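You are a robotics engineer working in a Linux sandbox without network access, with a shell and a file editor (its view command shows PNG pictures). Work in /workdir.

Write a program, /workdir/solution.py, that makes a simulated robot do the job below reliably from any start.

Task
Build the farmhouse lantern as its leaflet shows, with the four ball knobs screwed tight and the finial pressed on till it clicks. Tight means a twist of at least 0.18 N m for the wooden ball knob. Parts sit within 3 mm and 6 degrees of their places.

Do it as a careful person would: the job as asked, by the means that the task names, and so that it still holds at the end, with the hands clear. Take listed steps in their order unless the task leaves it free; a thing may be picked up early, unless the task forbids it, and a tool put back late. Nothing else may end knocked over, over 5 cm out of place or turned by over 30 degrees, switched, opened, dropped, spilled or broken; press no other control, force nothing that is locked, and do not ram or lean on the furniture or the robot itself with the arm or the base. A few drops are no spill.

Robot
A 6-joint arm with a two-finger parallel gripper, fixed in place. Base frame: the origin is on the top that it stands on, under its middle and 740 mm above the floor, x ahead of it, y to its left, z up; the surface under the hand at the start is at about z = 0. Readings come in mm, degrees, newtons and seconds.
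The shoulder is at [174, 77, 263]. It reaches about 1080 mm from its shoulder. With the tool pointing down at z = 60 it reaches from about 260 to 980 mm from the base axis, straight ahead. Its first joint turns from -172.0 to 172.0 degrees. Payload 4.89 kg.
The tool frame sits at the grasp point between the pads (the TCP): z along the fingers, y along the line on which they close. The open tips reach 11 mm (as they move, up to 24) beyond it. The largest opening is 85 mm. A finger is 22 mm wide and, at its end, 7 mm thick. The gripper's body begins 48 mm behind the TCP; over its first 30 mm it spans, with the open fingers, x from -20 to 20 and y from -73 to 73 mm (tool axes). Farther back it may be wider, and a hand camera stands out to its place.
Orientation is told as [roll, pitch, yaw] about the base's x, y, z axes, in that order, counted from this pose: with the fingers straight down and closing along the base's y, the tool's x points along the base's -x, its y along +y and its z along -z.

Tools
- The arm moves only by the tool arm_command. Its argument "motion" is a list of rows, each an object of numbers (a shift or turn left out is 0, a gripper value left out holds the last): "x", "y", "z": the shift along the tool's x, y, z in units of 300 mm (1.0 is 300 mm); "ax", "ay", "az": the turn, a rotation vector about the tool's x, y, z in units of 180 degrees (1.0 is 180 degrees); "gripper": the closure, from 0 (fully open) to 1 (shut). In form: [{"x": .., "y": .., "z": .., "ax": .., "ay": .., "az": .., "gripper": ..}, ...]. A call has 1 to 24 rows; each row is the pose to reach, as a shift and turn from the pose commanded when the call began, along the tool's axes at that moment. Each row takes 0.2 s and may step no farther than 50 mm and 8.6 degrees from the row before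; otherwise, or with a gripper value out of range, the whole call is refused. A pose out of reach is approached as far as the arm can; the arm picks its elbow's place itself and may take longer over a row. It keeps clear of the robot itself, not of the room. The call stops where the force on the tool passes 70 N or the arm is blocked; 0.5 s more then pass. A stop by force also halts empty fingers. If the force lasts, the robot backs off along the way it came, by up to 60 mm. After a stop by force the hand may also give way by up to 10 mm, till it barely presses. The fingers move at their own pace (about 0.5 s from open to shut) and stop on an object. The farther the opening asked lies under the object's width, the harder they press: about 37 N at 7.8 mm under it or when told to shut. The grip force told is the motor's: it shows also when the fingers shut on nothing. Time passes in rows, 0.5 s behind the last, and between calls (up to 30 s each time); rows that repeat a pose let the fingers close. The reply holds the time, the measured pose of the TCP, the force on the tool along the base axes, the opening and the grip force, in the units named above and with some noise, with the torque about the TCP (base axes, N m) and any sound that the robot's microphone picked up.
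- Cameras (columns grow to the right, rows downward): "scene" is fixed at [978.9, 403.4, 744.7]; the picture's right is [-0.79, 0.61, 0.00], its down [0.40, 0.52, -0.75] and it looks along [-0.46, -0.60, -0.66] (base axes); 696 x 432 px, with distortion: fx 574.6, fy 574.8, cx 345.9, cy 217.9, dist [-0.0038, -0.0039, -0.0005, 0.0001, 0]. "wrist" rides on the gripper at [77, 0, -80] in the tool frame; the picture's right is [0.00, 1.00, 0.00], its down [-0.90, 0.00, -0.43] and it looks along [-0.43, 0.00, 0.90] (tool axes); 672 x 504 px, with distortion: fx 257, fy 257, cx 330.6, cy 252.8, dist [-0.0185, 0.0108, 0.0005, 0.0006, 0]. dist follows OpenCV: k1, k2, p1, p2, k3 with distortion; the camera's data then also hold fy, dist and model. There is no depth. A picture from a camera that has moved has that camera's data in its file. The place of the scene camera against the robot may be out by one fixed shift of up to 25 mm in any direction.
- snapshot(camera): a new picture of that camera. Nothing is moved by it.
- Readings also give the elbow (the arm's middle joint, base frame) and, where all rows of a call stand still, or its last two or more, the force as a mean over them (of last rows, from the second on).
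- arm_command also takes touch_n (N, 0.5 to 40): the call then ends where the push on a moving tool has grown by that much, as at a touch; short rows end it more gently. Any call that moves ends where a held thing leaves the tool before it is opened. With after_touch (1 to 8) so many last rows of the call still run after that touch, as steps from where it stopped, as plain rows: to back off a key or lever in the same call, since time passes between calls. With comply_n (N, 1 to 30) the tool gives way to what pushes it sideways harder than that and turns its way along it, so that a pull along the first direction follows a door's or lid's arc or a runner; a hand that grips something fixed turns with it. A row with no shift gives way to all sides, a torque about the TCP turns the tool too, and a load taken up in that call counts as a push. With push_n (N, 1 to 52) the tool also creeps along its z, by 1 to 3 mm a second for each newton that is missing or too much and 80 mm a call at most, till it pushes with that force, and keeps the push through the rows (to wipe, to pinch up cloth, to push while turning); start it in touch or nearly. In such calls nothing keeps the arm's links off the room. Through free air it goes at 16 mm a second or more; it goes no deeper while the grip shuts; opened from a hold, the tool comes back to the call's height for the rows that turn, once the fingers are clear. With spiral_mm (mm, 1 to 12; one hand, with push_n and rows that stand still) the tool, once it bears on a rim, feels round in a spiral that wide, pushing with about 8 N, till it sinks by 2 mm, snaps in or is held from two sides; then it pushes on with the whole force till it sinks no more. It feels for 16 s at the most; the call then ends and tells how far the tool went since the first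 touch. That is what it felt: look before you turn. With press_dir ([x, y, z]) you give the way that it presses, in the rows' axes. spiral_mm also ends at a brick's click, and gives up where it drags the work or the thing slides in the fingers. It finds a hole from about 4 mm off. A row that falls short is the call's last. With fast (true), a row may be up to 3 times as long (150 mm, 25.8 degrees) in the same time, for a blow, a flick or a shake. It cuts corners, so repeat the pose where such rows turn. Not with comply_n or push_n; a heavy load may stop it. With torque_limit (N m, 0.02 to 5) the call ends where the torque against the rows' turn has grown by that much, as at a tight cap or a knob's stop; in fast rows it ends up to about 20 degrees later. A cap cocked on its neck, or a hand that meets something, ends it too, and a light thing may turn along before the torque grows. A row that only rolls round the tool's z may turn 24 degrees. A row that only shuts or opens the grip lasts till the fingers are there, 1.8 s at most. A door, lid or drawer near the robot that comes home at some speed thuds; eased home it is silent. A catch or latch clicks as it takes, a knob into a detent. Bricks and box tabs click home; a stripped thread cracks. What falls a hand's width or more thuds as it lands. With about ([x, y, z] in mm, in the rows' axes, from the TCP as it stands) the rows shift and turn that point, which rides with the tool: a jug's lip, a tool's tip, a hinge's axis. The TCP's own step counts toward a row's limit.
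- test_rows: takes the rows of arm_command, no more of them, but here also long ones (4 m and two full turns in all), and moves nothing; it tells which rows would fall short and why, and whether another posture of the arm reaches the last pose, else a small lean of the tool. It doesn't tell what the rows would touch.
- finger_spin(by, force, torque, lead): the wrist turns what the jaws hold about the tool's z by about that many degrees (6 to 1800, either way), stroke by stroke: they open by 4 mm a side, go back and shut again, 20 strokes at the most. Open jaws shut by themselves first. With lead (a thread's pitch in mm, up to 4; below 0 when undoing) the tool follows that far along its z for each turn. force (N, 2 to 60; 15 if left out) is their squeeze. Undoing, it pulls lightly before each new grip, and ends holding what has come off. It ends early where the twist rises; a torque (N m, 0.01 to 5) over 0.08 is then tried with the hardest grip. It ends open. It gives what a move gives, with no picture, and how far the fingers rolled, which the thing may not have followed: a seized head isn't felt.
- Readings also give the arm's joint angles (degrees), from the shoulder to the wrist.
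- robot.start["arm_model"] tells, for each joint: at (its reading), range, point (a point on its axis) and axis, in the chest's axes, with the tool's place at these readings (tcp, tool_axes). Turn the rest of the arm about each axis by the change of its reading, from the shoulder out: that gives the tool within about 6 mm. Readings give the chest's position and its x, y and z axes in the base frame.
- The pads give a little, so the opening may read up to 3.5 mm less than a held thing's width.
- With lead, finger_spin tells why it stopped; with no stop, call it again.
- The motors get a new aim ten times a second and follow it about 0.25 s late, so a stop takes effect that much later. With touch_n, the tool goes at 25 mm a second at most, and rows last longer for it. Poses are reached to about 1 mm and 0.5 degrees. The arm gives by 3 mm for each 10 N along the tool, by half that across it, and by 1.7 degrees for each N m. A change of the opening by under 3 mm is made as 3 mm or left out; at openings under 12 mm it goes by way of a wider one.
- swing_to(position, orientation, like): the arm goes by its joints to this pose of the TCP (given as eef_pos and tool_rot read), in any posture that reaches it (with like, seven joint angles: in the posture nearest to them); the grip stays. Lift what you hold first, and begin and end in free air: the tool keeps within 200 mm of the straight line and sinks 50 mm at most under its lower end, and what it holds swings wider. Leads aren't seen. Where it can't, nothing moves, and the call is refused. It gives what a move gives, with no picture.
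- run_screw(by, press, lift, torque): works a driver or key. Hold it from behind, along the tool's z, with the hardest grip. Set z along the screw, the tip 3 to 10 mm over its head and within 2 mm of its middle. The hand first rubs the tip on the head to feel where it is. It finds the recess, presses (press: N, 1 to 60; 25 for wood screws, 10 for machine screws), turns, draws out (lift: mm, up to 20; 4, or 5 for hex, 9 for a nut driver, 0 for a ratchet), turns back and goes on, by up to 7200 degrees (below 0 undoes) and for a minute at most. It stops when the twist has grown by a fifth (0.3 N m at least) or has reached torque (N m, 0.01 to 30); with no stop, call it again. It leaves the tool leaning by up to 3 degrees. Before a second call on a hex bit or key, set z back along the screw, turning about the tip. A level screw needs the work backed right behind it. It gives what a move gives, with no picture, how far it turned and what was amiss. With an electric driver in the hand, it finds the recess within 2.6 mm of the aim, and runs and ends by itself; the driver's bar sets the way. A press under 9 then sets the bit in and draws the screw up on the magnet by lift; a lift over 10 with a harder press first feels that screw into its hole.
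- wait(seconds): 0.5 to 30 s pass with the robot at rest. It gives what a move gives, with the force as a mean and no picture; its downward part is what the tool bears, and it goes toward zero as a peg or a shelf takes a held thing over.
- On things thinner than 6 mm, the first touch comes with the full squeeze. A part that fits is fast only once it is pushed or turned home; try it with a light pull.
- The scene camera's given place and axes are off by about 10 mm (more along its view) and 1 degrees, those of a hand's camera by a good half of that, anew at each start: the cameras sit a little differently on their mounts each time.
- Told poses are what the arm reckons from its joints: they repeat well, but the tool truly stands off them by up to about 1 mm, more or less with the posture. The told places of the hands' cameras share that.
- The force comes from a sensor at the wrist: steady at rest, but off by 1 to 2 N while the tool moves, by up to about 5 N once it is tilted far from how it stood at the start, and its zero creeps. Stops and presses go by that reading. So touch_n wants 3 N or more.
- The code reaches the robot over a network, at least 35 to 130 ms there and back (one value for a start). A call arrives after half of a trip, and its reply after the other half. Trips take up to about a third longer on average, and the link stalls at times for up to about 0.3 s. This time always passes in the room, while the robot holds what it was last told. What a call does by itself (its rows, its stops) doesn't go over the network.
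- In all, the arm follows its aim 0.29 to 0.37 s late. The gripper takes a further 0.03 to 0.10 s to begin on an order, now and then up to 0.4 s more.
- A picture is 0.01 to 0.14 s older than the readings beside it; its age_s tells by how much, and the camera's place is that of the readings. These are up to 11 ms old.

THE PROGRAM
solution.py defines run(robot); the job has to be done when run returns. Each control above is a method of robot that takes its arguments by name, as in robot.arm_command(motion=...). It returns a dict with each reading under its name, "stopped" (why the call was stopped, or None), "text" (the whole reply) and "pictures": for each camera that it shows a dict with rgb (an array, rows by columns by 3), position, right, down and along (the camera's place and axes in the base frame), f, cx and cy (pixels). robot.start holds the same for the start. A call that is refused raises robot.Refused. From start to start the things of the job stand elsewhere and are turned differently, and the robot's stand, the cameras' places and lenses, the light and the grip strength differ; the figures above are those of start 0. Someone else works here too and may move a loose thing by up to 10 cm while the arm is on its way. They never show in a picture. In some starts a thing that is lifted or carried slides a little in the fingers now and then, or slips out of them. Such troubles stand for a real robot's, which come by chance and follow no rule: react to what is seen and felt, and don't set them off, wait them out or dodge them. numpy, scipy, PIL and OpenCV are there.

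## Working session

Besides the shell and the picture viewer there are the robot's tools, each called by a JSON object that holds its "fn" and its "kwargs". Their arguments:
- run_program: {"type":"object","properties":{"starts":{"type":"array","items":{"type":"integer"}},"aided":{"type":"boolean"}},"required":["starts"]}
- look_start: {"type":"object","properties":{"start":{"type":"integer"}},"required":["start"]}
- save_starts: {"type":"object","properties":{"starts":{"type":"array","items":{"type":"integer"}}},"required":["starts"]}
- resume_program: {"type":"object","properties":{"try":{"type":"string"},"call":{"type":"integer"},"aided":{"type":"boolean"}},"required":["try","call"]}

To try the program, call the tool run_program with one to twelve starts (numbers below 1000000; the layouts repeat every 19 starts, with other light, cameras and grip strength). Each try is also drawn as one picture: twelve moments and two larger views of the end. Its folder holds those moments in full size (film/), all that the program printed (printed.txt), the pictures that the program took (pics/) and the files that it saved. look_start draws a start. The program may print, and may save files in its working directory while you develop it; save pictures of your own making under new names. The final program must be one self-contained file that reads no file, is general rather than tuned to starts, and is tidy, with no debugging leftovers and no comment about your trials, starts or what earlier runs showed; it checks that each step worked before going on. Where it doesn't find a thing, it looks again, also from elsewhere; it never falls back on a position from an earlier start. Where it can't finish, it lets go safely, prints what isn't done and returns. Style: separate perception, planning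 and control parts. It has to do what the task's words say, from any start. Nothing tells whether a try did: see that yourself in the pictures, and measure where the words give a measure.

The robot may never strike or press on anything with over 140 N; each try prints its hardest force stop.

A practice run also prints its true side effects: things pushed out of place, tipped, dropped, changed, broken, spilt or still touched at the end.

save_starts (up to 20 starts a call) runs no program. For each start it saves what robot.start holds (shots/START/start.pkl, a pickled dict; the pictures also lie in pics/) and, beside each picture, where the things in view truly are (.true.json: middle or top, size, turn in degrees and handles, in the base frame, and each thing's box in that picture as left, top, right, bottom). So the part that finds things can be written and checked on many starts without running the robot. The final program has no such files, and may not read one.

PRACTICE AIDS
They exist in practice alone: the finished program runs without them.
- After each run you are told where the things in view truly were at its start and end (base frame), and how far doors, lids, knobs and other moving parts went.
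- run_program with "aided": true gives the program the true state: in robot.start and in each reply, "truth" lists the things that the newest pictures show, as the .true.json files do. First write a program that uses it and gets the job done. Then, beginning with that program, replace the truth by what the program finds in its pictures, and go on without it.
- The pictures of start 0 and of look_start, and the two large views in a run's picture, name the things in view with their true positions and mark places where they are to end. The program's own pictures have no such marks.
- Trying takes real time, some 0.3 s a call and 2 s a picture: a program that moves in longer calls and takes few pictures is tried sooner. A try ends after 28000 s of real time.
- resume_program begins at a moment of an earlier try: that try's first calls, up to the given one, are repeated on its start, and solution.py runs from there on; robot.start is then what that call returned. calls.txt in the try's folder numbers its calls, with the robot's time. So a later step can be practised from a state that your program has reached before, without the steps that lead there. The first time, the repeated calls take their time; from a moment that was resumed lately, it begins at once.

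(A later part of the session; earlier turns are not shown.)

```bash
cd /workdir; awk '/===== 18/{f=1} f' runs/024_start60/log.txt | head -90 | cut -c1-230
```

```text
[507] ===== 18 knob [ 50. -50. 166.] clock 1203.4
[509] rows 13 85.3 {} [ 799.8 -360.9  153.3] err [-0.22 -0.44  0.22  0.21  0.06  0.  ] F [0.5, 0.8, -0.3] op 85.2 None 
[512] rows 8 85.3 {} [ 746.1 -413.6  128.3] err [-0.03  0.75 -0.02 -0.13 -0.    0.08] F [1.2, -1.5, -0.3] op 85.2 None 
[515] rows 17 85.3 {} [ 832.2 -328.7  145.7] err [ 0.82  0.4   0.44 -0.19 -0.11  0.05] F [-0.1, 0.0, -0.4] op 85.2 None 
[516] examine knob [ 800.  -360.5   23.4] tilt 0.0 hd -0.0 sc 0.72 -> knob [ 799.3 -360.3   23.6] tilt 0.0 hd 0.0 sc 0.77 3
[516] plan knob [ 799.3 -360.3   23.6] tilt 0.0 hd 0.0 sc 0.77 merit 14 lean 0 None
[518] rows 7 46 {} [ 799.6 -359.9  112.4] err [ 0.27  0.39 -0.36 -0.   -0.1  -0.1 ] F [0.9, 0.3, 0.3] op 46.5 None 
[519] pregrasp knob [ 799.3 -360.3   23.6] tilt 0.0 hd 0.0 sc 0.77 -> knob [ 799.4 -360.    23.3] tilt 0.1 hd -0.0 sc 0.77
[520] rows 3 None {} [ 799.  -359.2   77.2] err [-0.42  0.69 -0.33  0.08 -0.11 -0.1 ] F [-0.1, 0.2, 0.1] op 46.5 None 
[521] rows 5 None {'touch_n': 5} [ 799.1 -359.2   42.5] err [-0.32  0.74 -0.03  0.08 -0.11 -0.1 ] F [0.7, -0.1, -0.1] op 46.5 None 
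[522] rows 2 0 {} [ 799.1 -359.2   42.5] err [-0.24  0.56 -0.02  0.04 -0.05 -0.05] F [0.7, -0.2, 0.5] op 27.6 None 
[523] gripped 0.72 27.6 [-0.1   0.15 -0.35]
[524] rows 4 None {} [ 799.7 -360.1   67.4] err [ 0.36 -0.34 -0.12  0.04  0.05 -0.05] F [0.5, 0.4, -0.4] op 27.6 None 
[526] rows 19 None {} [ 507.5 -138.9  252.7] err [ 0.09 -1.33  0.58 -0.07  0.11  0.03] F [0.3, 0.5, -0.2] op 27.6 None 
[527] rows 3 None {} [ 506.9 -137.8  252.8] err [-0.51 -0.23  0.68 -0.07  0.11  0.03] F [0.5, 0.0, -0.1] op 27.6 None 
[528] pin 0.82 [ 0.59 -1.99 -0.  ]
[528] sight held 0.54 [-3.6   0.12 39.95] [-2.81  0.12  5.78] [0.03 0.01 0.  ] base 0.57 [ 0.71 -0.37  0.18] [ 0.1  -0.07 -0.34]
[529] rows 4 None {} [ 508.9 -135.9  231.6] err [-0.16 -0.31  0.37  0.17 -0.12 -0.13] F [0.7, 0.0, 0.0] op 27.6 None 
[530] rows 5 None {'touch_n': 5} [ 509.4 -136.2  220. ] err [ 0.36 -0.65  7.77  0.17 -0.12 -0.13] F [0.8, 0.1, 0.8] op 27.6 stopped in row 5: the force on the tool changed by as much as was asked; the commanded pose now lies on th
[530] left 5.77 rise 12.0 short 0 [-0.49 -0.45  5.76]
[531] spin 1440 0.26 [ 509.9 -137.4  217.2] 11.5 F [0.5, 0.6, -0.1] M [-0.11, 0.08, 0.0] op 0.0 the grip shut on nothing ['heard: thud', 'fingers rolled: 60.0', 'strokes: 1']
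[531] TROUBLE the knob does not get tight
[532] rows 2 10.0 {} [ 510.  -137.4  217.2] err [ 0.1  0.   0.  -0.  -0.  -0. ] F [0.7, 0.5, -0.3] op 10.8 None 
[533] rows 6 None {} [ 509.8 -137.3  286.8] err [-0.22  0.36 -0.4  -0.   -0.   -0.  ] F [0.3, -0.3, -0.1] op 10.8 None 
[535] rows 7 85.3 {} [ 455.2 -185.8  367.1] err [ 0.02  0.01 -0.1   0.16  0.24  0.  ] F [0.5, 0.2, -0.5] op 85.2 None 
[538] rows 8 85.3 {} [ 455.2 -344.7  315.7] err [ 0.02 -0.19  0.06 -0.05  0.02 -0.25] F [-1.1, 1.0, 0.5] op 85.2 None 
[541] rows 10 85.3 {} [ 613.2 -185.7  316.3] err [-0.68  0.11  0.66  0.03 -0.27  0.31] F [-2.5, 2.3, 0.1] op 85.2 None 
[544] rows 8 85.3 {} [567.8 -73.5 315.2] err [ 0.4   0.09 -0.44 -0.13  0.04 -0.14] F [-0.2, 0.7, -0.8] op 85.2 None 
[545] lantern base [ 455.2 -185.8   97.2] tilt 0.1 hd 86.7 sc 0.74 -> base [ 454.8 -186.5   97. ] tilt 0.2 hd 86.6 sc 0.72 4
[547] rows 7 85.3 {} [ 507.4 -139.1  379.4] err [-0.14  0.19  0.47  0.12 -0.07  0.08] F [0.8, 0.3, -0.6] op 85.2 None 
[550] rows 8 85.3 {} [ 507.1 -251.1  342.4] err [-0.44 -0.13 -0.25  0.2  -0.12  0.07] F [-0.9, 1.3, 0.6] op 85.2 None 
[553] rows 10 85.3 {} [ 619.6 -139.2  342. ] err [ 0.38  0.09 -0.65 -0.47  0.08  0.12] F [-2.4, 1.5, 0.6] op 85.2 None 
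[554] placed 0.30 [ 0.28 -0.19  6.16] 0.2
[554] look about [ 454.77 -186.52    0.  ] []
[556] rows 13 85.3 {} [ 798.6 -361.1  208.9] err [-0.73 -0.81 -1.1   0.19  0.05 -0.24] F [1.0, 0.1, -0.4] op 85.2 None 
[559] rows 8 85.3 {} [ 799.4 -236.4  169.9] err [ 0.07  0.46  0.01  0.21  0.01 -0.02] F [2.7, -1.4, -1.5] op 85.2 None 
[562] rows 7 85.3 {} [ 712.  -272.7  170.2] err [-0.05  0.31  0.31 -0.22  0.2  -0.29] F [3.5, -2.1, -2.7] op 85.2 None 
[565] rows 15 85.3 {} [ 748.7 -410.7  196.9] err [ 0.16  0.38 -0.44  0.02  0.04  0.13] F [1.1, -0.6, -0.2] op 85.2 None 
[566] examine finial [ 777.7 -497.8   11.5] tilt 90.6 hd 179.7 sc 0.75 -> finial [ 777.6 -498.4   11.1] tilt 89.2 hd 178.8 sc 0.67 4
[566] look about [ 799.33 -360.29    0.  ] []
[568] rows 7 85.3 {} [ 799.7 -260.1  219.7] err [-0.3  -0.1   0.7  -0.05 -0.08  0.13] F [0.5, -0.3, -0.8] op 85.2 None 
[571] rows 8 85.3 {} [ 799.6 -136.6  179.3] err [-0.4  -0.03  0.41  0.13 -0.19 -0.15] F [1.9, -0.9, -1.5] op 85.2 None 
[574] rows 6 85.3 {} [ 712.7 -172.8  179.4] err [-0.02 -0.08  0.51 -0.08  0.16 -0.05] F [4.2, -2.0, -2.8] op 85.2 None 
[577] rows 7 85.3 {} [ 677.4 -260.5  178.8] err [ 0.83 -0.5  -0.09 -0.03 -0.03 -0.06] F [3.7, -1.6, -2.2] op 85.2 None 
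[578] look about [ 800. -260.    9.] ['knob [ 979.2 -254.9   13.7] tilt 82.1 hd -58.2 sc 0.34']
[580] rows 10 85.3 {} [ 947.7 -222.7  134.9] err [-0.12  0.81 -0.7   0.19 -0.09  0.4 ] F [2.5, -1.1, -1.5] op 85.2 None 
[583] rows 6 85.3 {} [ 947.6 -286.3  135.6] err [-0.22 -0.07  0.   -0.16 -0.16 -0.08] F [1.5, -0.5, -0.8] op 85.2 None 
[586] rows 18 85.3 {} [ 948.1 -223.2  135.7] err [ 0.28  0.31  0.1  -0.03  0.18  0.15] F [2.4, -1.1, -1.5] op 85.2 None 
[587] examine knob [ 979.2 -254.9   13.7] tilt 82.1 hd -58.2 sc 0.34 -> knob [ 978.4 -251.4   13.9] tilt 133.3 hd -53.8 sc 0.25 3
[589] rows 4 85.3 {} [ 928.5 -203.8  197.1] err [ 0.1   0.28 -0.24 -0.15  0.17 -0.08] F [2.8, -1.3, -1.6] op 85.2 None 
[592] rows 6 85.3 {} [ 928.1 -305.7  197.7] err [-0.3  -0.05  0.36  0.25 -0.06 -0.02] F [1.8, 0.1, -0.2] op 85.2 None 
[595] rows 22 85.3 {} [ 930.1 -208.2  197.1] err [ 0.51  0.03 -0.24 -0.27 -0.03  0.02] F [2.6, -2.0, -1.8] op 85.2 None 
[596] rows 3 None {} [ 929. -204.  197.] err [ 0.6   0.08 -0.34  0.11  0.06 -0.15] F [2.7, -1.3, -1.7] op 85.2 None 
[599] rows 7 85.3 {} [ 928.7 -305.8  197.4] err [ 0.3  -0.15  0.06 -0.02  0.05  0.18] F [1.7, -0.8, -0.3] op 85.2 None 
[600] look about [ 979.18 -254.87    0.  ] []
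[602] rows 8 85.3 {} [ 799.7 -480.   218. ] err [-0.3   0.   -1.   -0.1  -0.02 -0.24] F [1.1, -0.1, -0.3] op 85.2 None 
[605] rows 8 85.3 {} [ 799.6 -356.3  179.3] err [-0.4   0.27  0.41 -0.   -0.24  0.15] F [2.6, -1.5, -2.2] op 85.2 None 
[608] rows 11 85.3 {} [ 676.5 -479.5  178.7] err [-0.07  0.5  -0.19 -0.02  0.3   0.02] F [3.7, -2.6, -1.7] op 85.2 None 
[611] rows 8 85.3 {} [ 693.8 -374.2  215.6] err [-0.22 -0.18  0.3   0.39 -0.27  0.02] F [3.8, -2.7, -2.6] op 85.2 None 
[612] examine finial [ 777.6 -498.4   11.1] tilt 89.2 hd 178.8 sc 0.67 -> finial [ 777.6 -498.6   10.5] tilt 89.0 hd 178.9 sc 0.66 4
[612] look about [ 800. -480.    9.] []
[614] rows 11 85.3 {} [ 540.1 -331.6  206.7] err [ 0.1   0.22  0.36  0.01  0.18 -0.1 ] F [0.6, -0.3, 1.1] op 85.2 None 
[617] rows 7 85.3 {} [ 612.1 -259.9  206.8] err [0.28 0.1  0.46 0.05 0.03 0.22] F [-1.3, 1.2, 0.6] op 85.2 None 
[620] rows 7 85.3 {} [ 540.5 -172.8  248.7] err [ 0.5  -0.02  0.08 -0.13  0.11 -0.1 ] F [1.5, -1.0, -1.6] op 85.2 None 
[623] rows 12 85.3 {} [ 433.6 -365.5  215.1] err [-0.42  0.48 -0.2  -0.08 -0.15  0.05] F [1.7, -1.3, -0.9] op 85.2 None 
[624] look about [ 540. -260.    9.] []
[626] rows 7 85.3 {} [ 539.4 -480.4  218.6] err [-0.6  -0.4  -0.4  -0.21  0.07 -0.12] F [1.4, 0.2, 0.0] op 85.2 None 
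[629] rows 8 85.3 {} [ 453.  -392.9  178.8] err [ 0.28 -0.18 -0.09  0.3   0.03 -0.17] F [3.6, -2.5, -3.1] op 85.2 None 
[632] rows 8 85.3 {} [ 416.4 -479.7  179. ] err [-0.17  0.3   0.11 -0.18 -0.24  0.26] F [3.9, -2.5, -1.9] op 85.2 None 
[635] rows 17 85.3 {} [ 590.8 -429.4  205.9] err [ 0.01 -0.19 -0.44  0.13  0.1  -0.24] F [0.2, 0.0, -0.8] op 85.2 None 
[636] look about [ 540. -480.    9.] []
[638] rows 14 85.3 {} [800.1 -40.  218.9] err [ 0.1   0.   -0.1  -0.14 -0.02  0.15] F [1.0, -0.2, -0.6] op 85.2 None 
[641] rows 8 85.3 {} [ 800.  -163.5  179.4] err [ 0.   -0.07  0.51  0.08 -0.12 -0.11] F [-0.4, 0.5, 0.6] op 85.2 None 
[644] rows 12 85.3 {} [712.6  47.1 178.8] err [-0.12 -0.18 -0.09 -0.14  0.01 -0.  ] F [3.8, -2.5, -2.5] op 85.2 None 
[647] rows 10 85.3 {} [ 712.9 -127.3  179.2] err [ 0.18 -0.02  0.31  0.09 -0.08  0.05] F [2.3, -1.4, -1.0] op 85.2 None 
[648] look about [800. -40.   9.] []
[650] rows 8 85.3 {} [539.4 -40.  219. ] err [-0.6   0.    0.    0.09 -0.2   0.05] F [1.4, -0.5, -0.7] op 85.2 None 
[653] rows 8 85.3 {} [ 627.1 -126.9  178.1] err [-0.18  0.38 -0.79 -0.17  0.12 -0.19] F [-2.0, 2.1, 1.1] op 85.2 None 
[656] rows 7 85.3 {} [663.6 -39.9 179.2] err [ 0.17  0.1   0.31  0.04 -0.11  0.35] F [-2.1, 1.5, 0.0] op 85.2 None 
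[659] rows 13 85.3 {} [452.5  47.1 179.5] err [-0.22 -0.18  0.61  0.05  0.37 -0.01] F [3.9, -2.2, -2.7] op 85.2 None 
[660] look about [540. -40.   9.] ['knob [443.5 -89.6  20.7] tilt 0.0 hd -0.0 sc 0.37']
[662] rows 6 85.3 {} [443.4 -44.7 143.2] err [-0.13  0.55  0.65  0.35 -0.07 -0.24] F [2.2, -0.5, -1.8] op 85.2 None 
[665] rows 11 85.3 {} [412.6 -57.8 143.2] err [ 0.43  0.44  0.65 -0.18 -0.05 -0.09] F [2.8, -1.6, -1.5] op 85.2 None 
[668] rows 19 85.3 {} [546.2 -89.5 161.5] err [ 0.    0.1  -0.51 -0.    0.08  0.15] F [-1.4, 2.7, 0.5] op 85.2 None 
[669] examine knob [443.5 -89.6  20.7] tilt 0.0 hd -0.0 sc 0.37 -> knob [441.7 -95.5  13.8] tilt 90.9 hd -174.8 sc 0.57 3
[669] TROUBLE the hand can't get at the knob
[670] rows 2 85.3 {} [546.1 -89.4 161.5] err [-0.1   0.14 -0.21 -0.    0.04  0.07] F [-1.3, 2.3, 0.7] op 85.2 None 
[671] rows 6 None {} [570.  -88.9 224.4] err [ 0.27  0.61  0.35 -0.    0.04  0.07] F [-1.7, 1.4, 0.2] op 85.2 None 
[673] rows 9 85.3 {} [ 454.9 -186.   367.1] err [ 0.13  0.52  0.09 -0.07 -0.07  0.02] F [0.9, -0.5, -0.1] op 85.2 None 
[676] rows 8 85.3 {} [ 454.  -345.2  315.4] err [-0.77  0.02 -0.05 -0.01  0.22 -0.16] F [-0.6, 0.2, 0.5] op 85.2 None 
```

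```bash
cd /workdir; cat src/31_plans.py; cat src/12_kit.py
```

```text
LEAST_GAP = 2.5
POKE_OPENING = 5.0            # of the fingers, when they push or draw with their tips
NUDGE_OPENING = 14.0          # the same with room for a rod between them
STANDING = 22.0               # a part that is tilted less counts as standing


@dataclass
class Grasp:
    """A hold on a part."""
    hand: np.ndarray          # in the part's frame
    width: float
    opening: float
    merit: float
    skew: np.ndarray          # of the hand while it closes; the pads then roll the part square

    def tool(self, part):
        return part.pose @ self.skew @ self.hand


def holds(point, rot, depth, width, merit, roll=0):
    """Grasps of one point with the tips that far beyond it, with a wide and a narrow opening."""
    hand = pose(point, rot) @ pose((0, 0, depth - tip_reach(width)))
    return [Grasp(hand, width, width + spare, merit + spare / 4, about(point, spin(EX, roll))) for spare in (18, 10)]


def top_grasps(part, leans, shifts=(0,), raises=(0, 3), rolls=(0,)):
    """Holds on a standing part; only a rail can be taken off its middle, or with the hand rolled to a side."""
    grip, grasps = GRIPS[part.shape], []
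    if part.shape is not RAIL:
        shifts = rolls = (0,)
    for turn, lean, shift, higher, roll in itertools.product(grip.turns, leans, shifts, raises, rolls):
        sine, aslant = np.sin(np.radians(lean)), 0.21 * abs(roll)
        point = shift * EX - 7 * sine * level(turn) + (grip.tips + higher + 11 * abs(sine) + aslant) * EZ
        if grip.tips + higher + 2 * aslant < part.shape.height - 4:
            grasps += holds(point, hand_down(turn, lean), 0, grip.width,
                            -2 * higher - abs(lean) / 3 - abs(shift) / 5 - abs(roll) / 2, roll)
    return grasps


def side_grasps(part, new_tilt):
    """Holds across a round part that does not stand; the hand's lean is shared between now and the new tilt."""
    grip = GRIPS[part.shape]
    return [grasp for off in (0, -5, 5, -10, 10, -20, 20, -32, 32, -45, 45) for turn in (0, 180)
            for depth in (1.3, 2.5, 4, 6, 9, 13) if depth < grip.width / 2 and abs(part.tilt - new_tilt) / 2 + abs(off) < 62
            for grasp in holds((0, 0, grip.waist), spin(EY, off - (part.tilt + new_tilt) / 2) @ hand_down(turn), depth,
                               grip.width, 3 * np.log(depth) - abs(off) / 8)]


def ball_grasps(part):
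    """Holds on a knob from any side, however it lies."""
    return [grasp for yaw in range(0, 360, 20) for lean in (0, -18, 18, -35, 35) for depth in (3, 6)
            for grasp in holds((0, 0, KNOB.height / 2), part.pose[:3, :3].T @ hand_down(yaw, lean), depth, KNOB.height,
                               depth / 2 - abs(lean) / 5)]


def edge_grasps(part):
    """Holds on the faces of a rail that stands on its narrow side."""
    side = np.sign(part.pose[2, 1])
    return [grasp for turn in (0, 180) for lean in (0, -15, 15, -30, 30) for shift in (0, -20, 20)
            for grasp in holds((shift, 7 * side, RAIL.height / 2), spin(EX, -90 * side) @ hand_down(turn, lean), 4,
                               RAIL.height, -abs(lean) / 2 - abs(shift) / 5)]


def best_grasp(room, part, grasps, yaw, usable=None):
    """The grasp with the best mix of merit, room for the hand and a short turn from yaw; None if there is none."""
    obstacles, best = room.without(part).obstacles(part.middle), None
    for grasp in grasps:
        grasp.merit -= abs(wrap(hand_yaw(grasp.tool(part)) - yaw)) / 90
    for grasp in sorted(grasps, key=lambda option: -option.merit):
        tool = grasp.tool(part)
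        needed = max(LEAST_GAP, best.merit - grasp.merit if best else 0)
        if needed < 10 and room.hand_gap(tool, grasp.width, obstacles) > LEAST_GAP:
            gap = min(room.way_gap(tool, grasp.opening, obstacles, needed), 10)
            if gap > needed and (usable is None or usable(grasp)):
                grasp.merit += gap
                best = grasp
    return best


def seated_hand(room, step, held, turn):
    """The hand's pose with the held part on its seat, turned so far about the seat's axis."""
    return room.seat(step).pose @ pose(rot=spin(EZ, turn)) @ inv(held.pose)


def release_height(room, step, tool):
    """How far short of the seat the hand has to let go, and its gap there; the gap is 0 if it has no room."""
    obstacles = room.obstacles(room.base.middle)
    for short in np.arange(0, step.rise - 20, 3.0) if step.shape is RAIL else (0,):
        gap = room.hand_gap(shifted(tool, short * room.base.axis), GRIPS[step.shape].width + 8, obstacles)
        if gap > (3 if step.shape is RAIL else 1):
            return short, gap
    return 0, 0.0


def seating(room, step, held, yaw):
    """The best turn about the seat's axis in which to set the held part on; None if none will do."""
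    obstacles, best, best_merit = room.obstacles(room.base.middle), None, -np.inf
    for turn in GRIPS[step.shape].turns:
        tool = seated_hand(room, step, held, turn)
        short, gap = release_height(room, step, tool)
        merit = min(gap, 10 if short == 0 else 3) - short / 3 - abs(wrap(hand_yaw(tool) - yaw)) / 90
        if gap and merit > best_merit and all(room.reachable(shifted(tool, up * room.base.axis), obstacles)
                                              for up in (short, max(ROD_TOP - step.seat[2, 3], 0) + 40)):
            best, best_merit = turn, merit
    return best


def direct_grasp(room, part, step, yaw):
    """A grasp with which the part can go straight on to the lantern."""
    if part.tilt > STANDING:
        return None
    grasps = top_grasps(part, (0, -12, 12) if part.shape in (RAIL, ROOF) else (0,), (0, -18, 18))
    return best_grasp(room, part, grasps, yaw,
                      lambda grasp: seating(room, step, Part(part.shape, inv(grasp.hand)), yaw) is not None)


def detours(part):
    """Ways to bring a part into a better state, best first: grasps, and the turn in which to set it down."""
    if part.tilt <= STANDING:
        yield top_grasps(part, (0, -12, 12, -24, 24), (0, -25, 25)), np.eye(3)
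        yield top_grasps(part, range(-48, 49, 12), (0, -25, 25, -45, 45), (0, 3, 6.8), (0, -8, 8, -15, 15)), np.eye(3)
    elif part.shape is RAIL:
        yield edge_grasps(part), spin(EX, 46 * np.sign(part.pose[2, 1]))
    elif part.shape is not ROOF:
        yield side_grasps(part, 0), np.eye(3)
        yield side_grasps(part, 90), spin(EY, 90)
    if part.shape is KNOB:
        yield ball_grasps(part), part.pose[:3, :3]


def clears_floor(shape, rot, grasp):
    """Whether the hand stays above the floor when it sets the part down turned like rot."""
    tool = resting(shape, rot, np.zeros(3)).pose @ grasp.hand
    return apply(tool, hand_hulls(round(grasp.width))[0])[:, 2].min() > 1.0


def landing(room, part, grasp, rot, yaw):
    """The part as it would rest on a free, flat place near by, turned like rot; None if there is no such place."""
    shape, fixtures = part.shape, room.fixtures
    spots = apply(fixtures.mat_frame, [(x, y, FLOORS[1]) for x in np.arange(-fixtures.mat_half[0], fixtures.mat_half[0], 25)
                                       for y in np.arange(-fixtures.mat_half[1], fixtures.mat_half[1], 25)])
    things = room.obstacles(part.middle, 2000)
    things = things[things[:, 2] > FLOORS[1]]
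    space = np.minimum(cKDTree(things[:, :2]).query(spots[:, :2])[0], fixtures.inside_mat(spots) + 25)
    reach = np.linalg.norm(spots - room.chain.hub, axis=1)
    cost = (np.linalg.norm(spots - part.middle, axis=1) / 5 - np.minimum(space - shape.radius, 110)
            + np.maximum(abs(reach - 570) - 150, 0) + np.maximum(220 - spots[:, 0], 0))
    order = np.argsort(cost)
    for spot in spots[order[space[order] > 40]][:60]:
        obstacles = room.obstacles(spot)
        options = [resting(shape, spin(EZ, turn) @ rot, spot) for turn in range(0, 360, 30)]
        for down in sorted(options, key=lambda option: abs(wrap(hand_yaw(option.pose @ grasp.hand) - yaw))):
            if (fixtures.inside_mat(down.surface).min() > 8 and down.distance(things).min() > 20
                    and room.way_gap(down.pose @ grasp.hand, grasp.width + 8, obstacles, 12)
                    and (down.tilt < 60 or best_grasp(room, tidied(down), upright_grasps(tidied(down)), yaw))):
                return down
    return None


def upright_grasps(part):
    return [grasp for grasp in side_grasps(part, 0) if clears_floor(part.shape, np.eye(3), grasp)]


def plan_pick(room, part, step, yaw):
    """How to take a part: a grasp, and where to set it down if it can't go straight on to the lantern; or None."""
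    room = room.without(part)
    grasp = direct_grasp(room, part, step, yaw)
    if grasp:
        return grasp, None
    for grasps, rot in detours(part):
        grasp = best_grasp(room, part, [grasp for grasp in grasps if clears_floor(part.shape, rot, grasp)], yaw)
        down = grasp and landing(room, part, grasp, rot, hand_yaw(grasp.tool(part)))
        if down:
            return grasp, down
    return None


def poke(point, rot, opening):
    """The pose of the hand, so turned, with the lowest corner or edge of its finger tips at a point."""
    corners = box_corners((-11, -opening / 2 - 7, 0), (11, opening / 2 + 7, tip_reach(opening))) @ rot.T
    return pose(point - corners[corners[:, 2] < corners[:, 2].min() + 0.1].mean(0), rot)


def plan_nudge(room, rail, seat, yaw):
    """For a rail that has jammed askew on its rods: poses that touch its higher end and push it home; or None."""
    obstacles, options = room.without(rail).obstacles(rail.middle), []
    end = 1 if rail.pose[:3, 0] @ seat.axis > 0 else -1
    for along, way, lean, turn in itertools.product((25, 58), range(0, 360, 15), (25, 37, 50), range(0, 360, 90)):
        hand = poke((end * along, 0, RAIL.height), spin(level(way + 90), lean) @ hand_down(way + turn), NUDGE_OPENING)
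        last = seat.pose @ hand
        gap = room.hand_gap(last, NUDGE_OPENING, obstacles)
        if gap > LEAST_GAP:
            first = shifted(last, (rail.at(RAIL.height, end * along) - seat.at(RAIL.height, end * along)) @ seat.axis * seat.axis)
            options.append((min(gap, 6) + along / 15 - lean / 20 - abs(wrap(hand_yaw(last) - yaw)) / 90, first, last))
    for _, first, last in sorted(options, key=lambda option: -option[0]):
        if all(room.way_gap(tool, NUDGE_OPENING, obstacles, LEAST_GAP) for tool in (shifted(first, 8 * seat.axis), last)):
            return first, last
    return None


def towed(rail, hole, pull):
    """A rail after one of its holes was drawn along; the other end trails."""
    end = hole + pull
    tail = 2 * rail.at(RAIL.height) - hole
    for place in np.linspace(hole, end, 8):
        tail = place + 2 * ROD_OFFSET * unit((tail - place) * (1, 1, 0))
    return Part(RAIL, pose((end + tail) / 2 - RAIL.height * EZ, spin(EZ, heading(end - tail))))


def plan_tow(room, rail, step, yaw):
    """For a rail that can't be gripped: a pose with a finger's corner in its hole, and a pull that frees it; or None."""
    room = room.without(rail)
    obstacles, options = room.obstacles(rail.middle), []
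    things = obstacles[obstacles[:, 2] > FLOORS[1]]
    for end, way, turn in itertools.product((-ROD_OFFSET, ROD_OFFSET), range(0, 360, 20), range(45, 360, 90)):
        hole, rot = rail.at(RAIL.height, end), spin(level(way + 90), 40) @ hand_down(way + turn)
        hole[2] = room.fixtures.floor(hole) + RAIL.height
        tool = poke(hole, rot, POKE_OPENING)
        gap = room.way_gap(tool, POKE_OPENING, obstacles, LEAST_GAP)
        for pull in (far * level(way + aside) for aside in (0, -25, 25, -50, 50) for far in (60, 100) if gap):
            after = towed(rail, hole, pull)
            if room.fixtures.floor(hole + pull) == room.fixtures.floor(hole):
                merit = min(gap, 6) * 3 + min(after.distance(things, 60).min(), 50) - abs(wrap(hand_yaw(tool) - yaw)) / 90
                options.append((merit, tool, pull, after))
    for _, tool, pull, after in sorted(options, key=lambda option: -option[0])[:40]:
        if (all(room.way_gap(shifted(tool, share * pull), POKE_OPENING, obstacles, LEAST_GAP) for share in (0.25, 0.5, 0.75, 1))
                and plan_pick(room, after, step, yaw)):
            return tool, pull, after
    return None


def easiest(room, step, yaw):
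    """The loose part that suits the step best, or None."""
    def ease(part):
        grasp = direct_grasp(room, part, step, yaw)
        return (grasp.merit if grasp else -30) + 20 * part.score - np.linalg.norm(part.middle - room.base.middle) / 100

    parts = [part for part in room.loose if part.shape is step.shape]
    return max(parts, key=ease) if len(parts) > 1 else next(iter(parts), None)


def look_poses(room, place, yaw, distance, views, screens):
    """Yields poses from which the camera sees a place past the screens, from another side than in the views so far."""
    obstacles = room.obstacles(place)
    options = [(abs(turn) / 15 + lean / 10 + farther / 15,
                backed(pose(place, spin(level(side), lean) @ hand_down(yaw + turn)), distance + farther))
               for turn in (0, -45, 45, -90, 90, -135, 135, 180) for lean in (0, 20, 36) for farther in (0, 45, 100)
               for side in range(0, 360, 45 if lean else 360)]
    for _, tool in sorted(options, key=lambda option: option[0]):
        sight = apply(tool, CAMERA_PLACE) - place
        if (angle_between(sight, EZ) < 48 and all(angle_between(sight, view.eye - place) > 25 for view in views)
                and all(screen.distance(place + unit(sight) * SIGHT_STEPS[4:, None]).min() > 10 for screen in screens)
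                and room.hand_gap(tool, FULL_OPENING, obstacles) > 15 and room.reachable(tool, obstacles)):
            yield tool


ROD_OFFSET, ROD_TOP, SLAB_TOP, STUD_TOP, BORE = 50.0, 178.0, 22.0, 29.0, 3.65
LEDGE = 158.0                 # where the thinner, threaded end of a rod begins
CUP_FLOOR, ROOF_PLATE, ROOF_SEAT = 12.5, 8.0, 48.0
ROD_PLACES = [(x * ROD_OFFSET, y * ROD_OFFSET) for x, y in ((1, 1), (-1, 1), (-1, -1), (1, -1))]

BASE = Shape("base",
             [Block((149.7, 149.7), 4, SLAB_TOP, spacing=5),
              Lathe([(0, SLAB_TOP), (3.9, SLAB_TOP), (3.9, STUD_TOP - 1), (2.9, STUD_TOP), (0, STUD_TOP)])]
             + [Lathe([(0, SLAB_TOP), (2.8, SLAB_TOP), (2.8, ROD_TOP - 1), (2, ROD_TOP), (0, ROD_TOP)], at, 4)
                for at in ROD_PLACES], [], ROD_TOP, 107, (-0.5, -0.02, -0.05))
CUP = Shape("cup", [Lathe([(0, 0), (28.8, 0), (28.8, 21.5), (25.7, 21.5), (25.7, CUP_FLOOR), (0, CUP_FLOOR)])],
            [Bore((0, 0, CUP_FLOOR), 25.5, 1)], 22, 30, (0.1, -0.02, -0.03))
CANDLE = Shape("candle", [Lathe([(0, 0), (24.9, 0), (24.9, 69.6), (20.2, 69.6), (19, 66), (0, 66)], spacing=3),
                          Lathe([(0, 66), (1.5, 68), (3.3, 73), (0, 84)])], [], 84, 25, (0.25, 0.03, 0.09))
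RAIL = Shape("rail", [Block((127.8, 23.8), 0, 13.9)],
             [Bore((x, 0, z), BORE, up) for x in (-ROD_OFFSET, ROD_OFFSET) for z, up in ((0, -1), (13.9, 1))],
             14, 66, (-0.4, 0.27, 0.27))
SPINDLE = Shape("spindle",
                [Lathe([(0, 0), (12, 0), (12, 12), (9.5, 15), (12, 20), (12, 60), (9.5, 65), (12, 68), (12, 80), (0, 80)])],
                [Bore((0, 0, 0), 3.45, -1), Bore((0, 0, 80), 3.45, 1)], 80, 12, (0.25, 0.0, 0.0))
ROOF = Shape("roof",
             [Block((133.8, 133.8), 0, ROOF_PLATE), Block((70, 70), ROOF_PLATE, 26, (32, 32), spacing=9),
              Block((32, 32), 26, ROOF_SEAT), Lathe([(0, ROOF_SEAT), (2.8, ROOF_SEAT), (2.8, 55), (2, 56), (0, 56)])],
             [Bore((*at, ROOF_PLATE), BORE, 1) for at in ROD_PLACES], 56, 95, (-1.4, -0.02, -0.06))
KNOB = Shape("knob", [Lathe([(0, 0), (9.9, 0), (9.9, 2.5), (13.9, 8), (13.9, 20.3), (9.2, 25.9), (5.6, 29.5), (0, 29.5)])],
             [Bore((0, 0, 0), 3.15, -1)], 30, 14, (0.1, 0.1, 0.17), contrast=0.02)
FINIAL = Shape("finial", [Lathe([(0, 0), (11, 0), (11, 12), (7, 16), (10.5, 22.5), (9.7, 25.5), (0.5, 42.4), (0, 42.4)])],
               [Bore((0, 0, 0), 3.1, -1)], 42, 11, (0.25, 0.0, 0.0))
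KIT = {BASE: 1, ROOF: 1, RAIL: 8, CANDLE: 1, CUP: 1, SPINDLE: 4, FINIAL: 1, KNOB: 4}

FLOORS = (0.0, 9.0)               # the table's top and the mat's
TABLE_TONE = (0.04, 0.10, 0.165)


@dataclass(eq=False)
class Rest:
    """A way in which a shape can lie on a level floor."""
    shape: Shape
    roll: float               # about the shape's x axis, from upright
    lift: float               # of its middle over the floor
    mark: float               # height of its plainest outline
    width: float              # of its narrow side, seen from above
    yaws: tuple = (0,)

    def part(self, place, floor, yaw):
        rot = spin(EZ, yaw) @ spin(EX, self.roll)
        return Part(self.shape, pose(np.array([*place, floor + self.lift]) - rot[:, 2] * self.shape.height / 2, rot))


RESTS = [Rest(BASE, 0, 89, SLAB_TOP, 150, range(0, 90, 3)),
         Rest(ROOF, 0, 28, ROOF_PLATE, 134, range(0, 90, 3)),
         Rest(RAIL, 0, 7, 14, 24, range(0, 180, 4)),
         Rest(RAIL, 90, 12, 24, 14, range(0, 180, 4)),
         Rest(CANDLE, 0, 42, 70, 50),
         Rest(CANDLE, 90, 25, 25, 50, range(0, 360, 12)),
         Rest(CUP, 0, 11, 21, 58),
         Rest(SPINDLE, 0, 40, 80, 24),
         Rest(SPINDLE, 90, 12, 12, 24, range(0, 180, 9)),
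         Rest(FINIAL, 90, 11, 11, 22, range(0, 360, 15)),
         Rest(FINIAL, 0, 21, 12, 22),
         Rest(KNOB, 0, 15, 14, 28),
         Rest(KNOB, 90, 14, 14, 28, range(0, 360, 30))]


@dataclass
class Grip:
    """How a part is taken."""
    width: float
    tips: float               # height of the finger tips over its foot, when it stands
    turns: range              # the hand's possible turns about its axis
    waist: float = None       # where along its axis it is taken, when it lies


ROUND = range(0, 360, 15)
GRIPS = {CUP: Grip(57.6, 6, ROUND, 14), CANDLE: Grip(50, 44, ROUND, 40), SPINDLE: Grip(24, 63, ROUND, 45),
         KNOB: Grip(28, 10, ROUND, 16), FINIAL: Grip(22, 4, ROUND, 13.5),
         RAIL: Grip(24, 3, range(0, 360, 180)), ROOF: Grip(32, 29, range(0, 360, 90))}


@dataclass
class Step:
    """One part of the lantern, with its seat in the base's frame."""
    shape: Shape
    seat: np.ndarray
    entry: float              # height of its foot where it meets what guides it
    view_from: tuple          # where it is held, from there and in the hand's axes, to look at both

    @property
    def rise(self):
        return self.entry - self.seat[2, 3]

    @property
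    def pin(self):
        """For a part that goes on the roof: the pin that takes it, in the base's frame."""
        profile = [(0, 0), (2.8, 0), (2.8, self.rise - 1), (2, self.rise), (0, self.rise)]
        return Part(Shape("pin", [Lathe(profile, spacing=1.0)], [], self.rise, 3, BASE.tone), self.seat)


def leaflet_steps():
    def rails(height, turn):
        return [Step(RAIL, pose(rot=spin(EZ, turn)) @ pose((0, side * ROD_OFFSET, height)), ROD_TOP, (0, 28, -22))
                for side in (1, -1)]

    spindles = SLAB_TOP + 2 * RAIL.height
    upper = spindles + SPINDLE.height
    roof = upper + 2 * RAIL.height
    return [Step(CUP, pose((0, 0, SLAB_TOP)), STUD_TOP, (0, 0, -75)),
            Step(CANDLE, pose((0, 0, SLAB_TOP + CUP_FLOOR)), SLAB_TOP + CUP.height, (0, 0, -55)),
            *rails(SLAB_TOP, 0), *rails(SLAB_TOP + RAIL.height, 90),
            *(Step(SPINDLE, pose((*place, spindles)), ROD_TOP, (0, 0, -45)) for place in ROD_PLACES),
            *rails(upper, 90), *rails(upper + RAIL.height, 0),
            Step(ROOF, pose((0, 0, roof)), ROD_TOP, (-40, 0, -22)),
            *(Step(KNOB, pose((*place, roof + ROOF_PLATE)), ROD_TOP, (0, 0, -32)) for place in ROD_PLACES),
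            Step(FINIAL, pose((0, 0, roof + ROOF_SEAT)), roof + ROOF.height, (0, 0, -28))]
```

```bash
cd /workdir; cat src/30_room.py src/40_arm.py; ls runs/024_start60 | head -40; ls runs/024_start60/film
```

```text
# ======================================================================================================================
# Planning
# ======================================================================================================================

APPROACH = 70.0               # the last stretch to a part runs this far along the fingers


def backed(tool, distance):
    return shifted(tool, -distance * tool[:3, 2])


class Chain:
    """The arm's joints, as the robot describes them."""
    REAR_LIMIT = -120.0       # the room behind the robot is unseen, so its joints stay ahead of this x
    SWING_LIMIT = -105.5      # beyond this angle of the first joint the forearm nears the post on the stand
    ELBOW_RANGE = (12.0, 157.0)
    SPARE = np.array([5, 5, 0, 5, 5, 12])
    THIN, THICK = 53.0, 70.0  # radii that hold the links and the wrist's first housing, with a margin

    def __init__(self, start):
        model, chest = start["arm_model"], pose(start["chest position"], np.array(start["chest axes"]).T)
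        used = np.flatnonzero(np.any(model["axis"], axis=1))
        self.rest, self.limits = np.array(model["at"])[used], np.array(model["range"])[used]
        self.limits += np.c_[self.SPARE, -self.SPARE]
        self.limits[0, 0], self.limits[2] = self.SWING_LIMIT, self.ELBOW_RANGE
        self.points = apply(chest, np.array(model["point"])[used])
        self.axes = unit(np.array(model["axis"])[used] @ chest[:3, :3].T)
        self.tool = chest @ pose(model["tcp"], Rotation.from_matrix(np.array(model["tool_axes"]).T).as_matrix())
        self.hub = self.points[0] * (1, 1, 0)
        self.hand_length = (self.tool[:3, 3] - self.points[4]) @ self.tool[:3, 2]

    def forward(self, joints):
        """The tool's pose, and a point on and the direction of each joint's axis."""
        frame, points, axes = np.eye(4), [], []
        for point, axis, angle in zip(self.points, self.axes, joints - self.rest):
            points.append(apply(frame, point))
            axes.append(frame[:3, :3] @ axis)
            frame = frame @ about(point, spin(axis, angle))
        return frame @ self.tool, np.array(points), np.array(axes)

    def wrist(self, tool):
        """Bearing and reach of the point where the last two axes meet."""
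        place = backed(tool, self.hand_length)[:3, 3] - self.hub
        return np.array([heading(place), np.hypot(*place[:2])])

    def angles(self, target):
        """Joint angles for a pose in the posture of the start, or None."""
        joints, swing = self.rest.copy(), wrap(self.wrist(target)[0] - self.wrist(self.tool)[0])
        joints[0] += swing
        joints[-1] += swing - wrap(hand_yaw(target) - hand_yaw(self.tool))
        for _ in range(25):
            tool, points, axes = self.forward(joints)
            error = np.r_[target[:3, 3] - tool[:3, 3], 5 * turn_of(target @ inv(tool))]
            if np.linalg.norm(error) < 1:
                return np.r_[joints[:-1], wrap(joints[-1])]
            slopes = np.c_[np.radians(np.cross(axes, tool[:3, 3] - points)), 5 * axes].T
            step = np.linalg.solve(slopes.T @ slopes + 0.05 * np.eye(len(joints)), slopes.T @ error)
            joints += step * min(1, 25 / abs(step).max())
        return None

    def links(self, target):
        """Balls (x, y, z, radius) that hold the forearm and the wrist at a pose; None if the arm would meet itself."""
        joints = self.angles(target)
        if joints is None or (joints < self.limits[:, 0]).any() or (joints > self.limits[:, 1]).any() or joints[4] < 20:
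            return None
        points = self.forward(joints)[1]
        hand = np.linspace(target[:3, 3], backed(target, self.hand_length)[:3, 3], 6)
        if (points[2:, 0].min() < self.REAR_LIMIT or np.linalg.norm(hand - points[1], axis=1).min() < 155
                or np.linalg.norm(points[3] - self.hub - 150 * EZ) < 180):
            return None
        elbow, first, second, flange = points[2:]
        spans = [(elbow, first + 32 * unit(first - elbow), self.THIN, 15),
                 (first + 25 * unit(first - second), second + 10 * unit(second - first), self.THICK, 8),
                 (second, hand[-1], self.THIN, 5), (hand[-1], flange, self.THIN, 5)]
        return np.vstack([np.linspace((*a, radius), (*b, radius), count) for a, b, radius, count in spans])


def grazes(balls, obstacles):
    high = obstacles[obstacles[:, 2] > (balls[:, 2] - balls[:, 3]).min()]
    return bool(len(high)) and (cKDTree(high, balanced_tree=False).query(balls[:, :3])[0] < balls[:, 3]).any()


class Room:
    """What is known of the table: the fixtures, the lantern so far and the loose parts."""
    STAND = np.vstack([Block((364, 436), 38, 70).surface(6.0) - 30 * EX,
                       Lathe([(0, 0), (150, 0), (150, 38), (0, 38)]).surface(10.0),
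                       Lathe([(0, 72), (36, 72), (36, 800), (0, 800)], (-153, -145)).surface(12.0)])
    FAR, FLOOR_GAP = 25.0, 0.4
    TALLEST_LOOSE = 95.0
    WALLS = np.array([-215.0, -660.0])      # the arm stays at greater x and y than these

    def __init__(self, chain, fixtures, parts):
        self.chain, self.fixtures = chain, fixtures
        self.base = next(part for part in parts if part.shape is BASE)
        self.loose = [part for part in parts if part.shape is not BASE]
        self.built = []
        self.threaded = None      # a part that is on the lantern, while its step is not yet done
        self.shunned = []         # poses that failed, each with the tool's axes that mattered

    def seat(self, step):
        return Part(step.shape, self.base.pose @ step.seat)

    @property
    def lantern(self):
        return [self.base] + [self.seat(step) for step in self.built]

    @property
    def landmark(self):
        """The part of the lantern that shows best from above."""
        return [part for part in self.lantern if part.shape in (BASE, ROOF)][-1]

    @property
    def parts(self):
        return self.lantern + self.loose + ([self.threaded] if self.threaded else [])

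    def missing(self):
        return {shape: count - sum(part.shape is shape for part in self.parts) for shape, count in KIT.items()}

    def without(self, part):
        """The room as it would be with a part taken out that is not yet built in."""
        other = copy.copy(self)
        other.loose = [loose for loose in self.loose if loose is not part]
        other.threaded = None if part is self.threaded else self.threaded
        return other

    def near(self, place, reach):
        return [part for part in self.parts if np.linalg.norm((part.middle - place)[:2]) < reach + part.shape.radius]

    def obstacles(self, place, reach=420.0):
        points = np.vstack([self.STAND, self.fixtures.points] + [part.surface for part in self.near(place, reach)])
        return points[np.linalg.norm(points[:, :2] - place[:2], axis=1) < reach]

    def hand_gap(self, tool, opening, obstacles):
        """The least distance of the hand from the obstacles, FAR at the most; mat and table count only at a touch."""
        corners, hulls = hand_hulls(round(opening))
        local = apply(inv(tool), obstacles)
        close = ((local > corners.min(0) - self.FAR) & (local < corners.max(0) + self.FAR)).all(1)
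        gaps = np.min([(local[close] @ planes[:, :3].T + planes[:, 3]).max(1) for planes in hulls], axis=0)
        on_mat = obstacles[close, 2] == FLOORS[1]
        corners = apply(tool, corners)
        if min(corners[:, 2].min() - FLOORS[0], gaps[on_mat].min(initial=self.FAR)) < self.FLOOR_GAP:
            return 0.0
        return min(gaps[~on_mat].min(initial=self.FAR), (corners[:, :2] - self.WALLS).min())

    def reachable(self, tool, obstacles):
        """Whether the arm can hold this pose with its links clear of everything."""
        if any(np.linalg.norm((tool - bad)[:3, 3]) < 12 and all(angle_between(tool[:3, k], bad[:3, k]) < 7 for k in axes)
               for bad, axes in self.shunned):
            return False
        links = self.chain.links(tool)
        return links is not None and (links[:, :3] - (*self.WALLS, 20)).min() > 50 and not grazes(links, obstacles)

    def way_gap(self, tool, opening, obstacles, needed):
        """The hand's least gap at a pose and on its way there; 0 if that is under what is needed, or out of reach."""
        above = backed(tool, APPROACH)
        stages = [backed(tool, back) for back in (0, 20, 45)] + [shifted(above, up * EZ) for up in (0, 45, 90)]
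        gap = self.FAR
        for stage in stages:
            gap = min(gap, self.hand_gap(stage, opening, obstacles))
            if gap < needed:
                return 0.0
        return gap if all(self.reachable(stages[index], obstacles) for index in (0, 3, 5)) else 0.0

    def route(self, start, goal, opening, held=None):
        """Key poses from one pose to another: up, round the robot above all that is on the way, and down."""
        chain, turn = self.chain, wrap(hand_yaw(goal) - hand_yaw(start))
        first, last = chain.angles(start), chain.angles(goal)
        if first is not None and last is not None:
            by_joints = (last - first)[0] - (last - first)[-1]
            turn = by_joints + wrap(turn - by_joints)
        leans = [turn_of(end[:3, :3] @ hand_down(hand_yaw(end)).T) for end in (start, goal)]
        count = int(max(np.linalg.norm((goal - start)[:2, 3]) / 38, (abs(turn) + np.linalg.norm(leans[1] - leans[0])) / 7.5)) + 2
        load = np.vstack([hand_hulls(round(opening))[0]] + ([held.surface[::5]] if held else []))
        arc = []
        for (bearing, reach), lean, yaw in zip(np.linspace(chain.wrist(start), chain.wrist(goal), count),
                                               np.linspace(*leans, count), hand_yaw(start) + np.linspace(0, turn, count)):
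            rot = spin(lean) @ hand_down(yaw)
            wrist = chain.hub + reach * level(bearing)
            wrist[1] = max(wrist[1], min(backed(end, chain.hand_length)[1, 3] for end in (start, goal)) - 15)
            frame = pose(wrist + chain.hand_length * rot[:, 2] * (1, 1, 0), rot)
            arc.append(shifted(frame, (*np.maximum(self.WALLS - apply(frame, load)[:, :2].min(0), 0), 0)))
        obstacles = self.obstacles((start + goal)[:3, 3] / 2, np.linalg.norm((goal - start)[:2, 3]) / 2 + 320)[::2]
        obstacles = obstacles[(obstacles[:, 2] > FLOORS[1]) & (obstacles[:, 2] < 320)]
        lantern = np.vstack([part.surface for part in self.near(self.base.middle, 50)])
        heights = np.zeros(len(arc))
        for index, frame in enumerate(arc):
            for points in (apply(frame, load[load[:, 2] > -60]), apply(frame, load[load[:, 2] <= -60])):
                under = ((obstacles[:, :2] > points[:, :2].min(0) - 18) & (obstacles[:, :2] < points[:, :2].max(0) + 18)).all(1)
                top = max(obstacles[under, 2].max(initial=0) + 20, self.TALLEST_LOOSE + 8)
                heights[index] = max(heights[index], top - points[:, 2].min())
            for _ in range(6):
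                links = chain.links(shifted(frame, (heights[index] - 15) * EZ))
                if links is None or not grazes(links, lantern):
                    break
                heights[index] += 25
        heights = ndimage.maximum_filter1d(heights, 3)
        heights[[0, -1]] = np.maximum(heights[[0, -1]], (start[2, 3], goal[2, 3]))
        heights = (heights - 35 * abs(np.arange(len(arc)) - np.arange(len(arc))[:, None])).max(1)
        heights = np.minimum(np.maximum.accumulate(heights), np.maximum.accumulate(heights[::-1])[::-1])
        return [shifted(frame, height * EZ) for frame, height in zip(arc, heights)] + [goal]


# ======================================================================================================================
# Control
# ======================================================================================================================

class Arm:
    """Moves the hand, and keeps track of the pose that the robot was last told."""
    ROWS, ROW_TURN = 22, 7.6

    def __init__(self, robot):
        self.robot = robot
        self.clicked = False      # whether a click was heard
        self.hindered = False     # whether a link met something in the last move, or its reach ran out
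        self.note(robot.start)
        self.aim = self.tool
        self.camera = Camera(robot.start["pictures"]["wrist"], self.tool)

    def note(self, reply):
        self.reply, self.opening = reply, reply["opening"]
        self.clicked |= bool(re.search("heard:.*(click|snap)", reply["text"]))
        self.tool = pose(reply["eef_pos"], Rotation.from_euler("xyz", reply["tool_rot"], degrees=True).as_matrix() @ FINGERS_DOWN)

    @property
    def yaw(self):
        return hand_yaw(self.tool)

    def rows(self, poses):
        rows, turn = [], np.zeros(3)
        for step in inv(self.aim) @ np.array(poses):
            short = turn_of(step)
            turn = min((short, short - 360 * unit(short)), key=lambda option: np.linalg.norm(option - turn))
            rows.append(dict(zip(("x", "y", "z", "ax", "ay", "az"), np.r_[step[:3, 3] / 300, turn / 180].tolist())))
        return rows

    def call(self, control, **arguments):
        try:
            return getattr(self.robot, control)(**arguments)
        except self.robot.Refused as refusal:
            raise Trouble(f"the robot refused a call: {refusal}") from refusal

    def can_follow(self, keys):
        """Whether the robot finds the way through the key poses within its reach."""
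        keys = keys[::-(len(keys) // 20 + 1)][::-1]
        text = self.call("test_rows", motion=self.rows(keys))["text"]
        if "fall short" in text: trace("test", text, keys[-1][:3, 3])  #D
        return "fall short" not in text

    def send(self, poses, opening=None, **options):
        """Sends one call; gives the reason if the hand did not get to the last pose."""
        rows = self.rows(poses)
        if opening is not None:
            rows[0]["gripper"] = float(np.clip((FULL_OPENING - opening) / 86, 0, 1)) if opening else 1.0
        way = np.linalg.norm((poses[-1] - self.aim)[:3, 3])
        self.note(self.call("arm_command", motion=rows, **options))
        self.aim = poses[-1]
        error = np.r_[(self.tool - self.aim)[:3, 3], turn_of(self.tool @ inv(self.aim))]
        text = self.reply["text"]
        self.hindered = "leant on" in text or (abs(error).max() > 3 and "out of reach" in text)
        stopped = self.reply["stopped"] or ("it was hindered" if self.hindered else None)
        trace("rows", len(rows), opening, options, self.tool[:3, 3], "err", error, "F", self.reply["force"], "op", self.opening, stopped, extras(self.reply))  #D
        loaded = np.linalg.norm(self.reply["force"]) > 6
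        if stopped or (abs(error).max() > 3 and not loaded):
            self.aim = self.tool
        elif way > 1.5 and not loaded:
            self.aim = nudged(self.aim, error * np.repeat((0.25 if way < 100 else 0.6, 0.5), 3))
        return stopped

    def through(self, *keys, pace=45.0, opening=None, **options):
        """Goes in straight lines through the key poses, so many mm a row; gives the reason if it was stopped."""
        poses = [self.aim]
        for key in keys:
            step = np.r_[(key - poses[-1])[:3, 3], turn_of(key @ inv(poses[-1]))]
            count = int(np.ceil(max(np.linalg.norm(step[:3]) / pace, np.linalg.norm(step[3:]) / self.ROW_TURN) - 1e-3))
            poses += [nudged(poses[-1], step * share) for share in np.linspace(0, 1, count + 1)[1:]]
        poses = poses[1:] + [keys[-1]] * (1 if options else 2)
        for first in range(0, len(poses), self.ROWS):
            stopped = self.send(poses[first:first + self.ROWS], opening if first == 0 else None, **options)
            if stopped:
                return stopped
        return None

    def set_opening(self, opening):
        """Opens or shuts the fingers; 0 shuts them hard."""
        self.send([self.aim] * 2, opening)

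    def look(self):
        picture = self.call("snapshot", camera="wrist")["pictures"]["wrist"]
        return View(self.camera, picture, self.tool[:3, 3], self.opening)

    def screw(self, degrees, torque, pitch):
        """Turns what is between the fingers, and leaves them open; gives the twist at which it stopped, or 0."""
        self.note(self.call("finger_spin", by=degrees, force=15, torque=torque, lead=pitch))
        self.aim = self.tool
        trace("spin", degrees, torque, self.tool[:3, 3], self.yaw, "F", self.reply["force"], "M", self.reply["moment"], "op", self.opening, self.reply["stopped"], extras(self.reply))  #D
        reason = self.reply["stopped"] or ""
        told = re.search(r"at about ([\d.]+) N m", reason)
        return torque if "torque asked for" in reason else float(told[1]) if told else 0.0
calls.pkl
calls.txt
ck.pkl
ck029.pkl
ck055.pkl
ck079.pkl
ck103.pkl
ck127.pkl
ck151.pkl
ck175.pkl
ck199.pkl
ck223.pkl
ck247.pkl
ck271.pkl
ck295.pkl
ck321.pkl
ck345.pkl
ck391.pkl
ck414.pkl
ck445.pkl
ck476.pkl
ck507.pkl
film
film.png
log.txt
pics
printed.txt
sk035.jpg
sk038.jpg
sk046.jpg
sk048.jpg
sk055.jpg
sk061.jpg
sk064.jpg
sk072.jpg
sk074.jpg
sk079.jpg
sk085.jpg
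sk088.jpg
sk098.jpg
00_0s.png
01_38s.png
02_119s.png
03_171s.png
04_240s.png
05_330s.png
06_507s.png
07_771s.png
08_1014s.png
09_1226s.png
10_1508s.png
11_1747s.png
```

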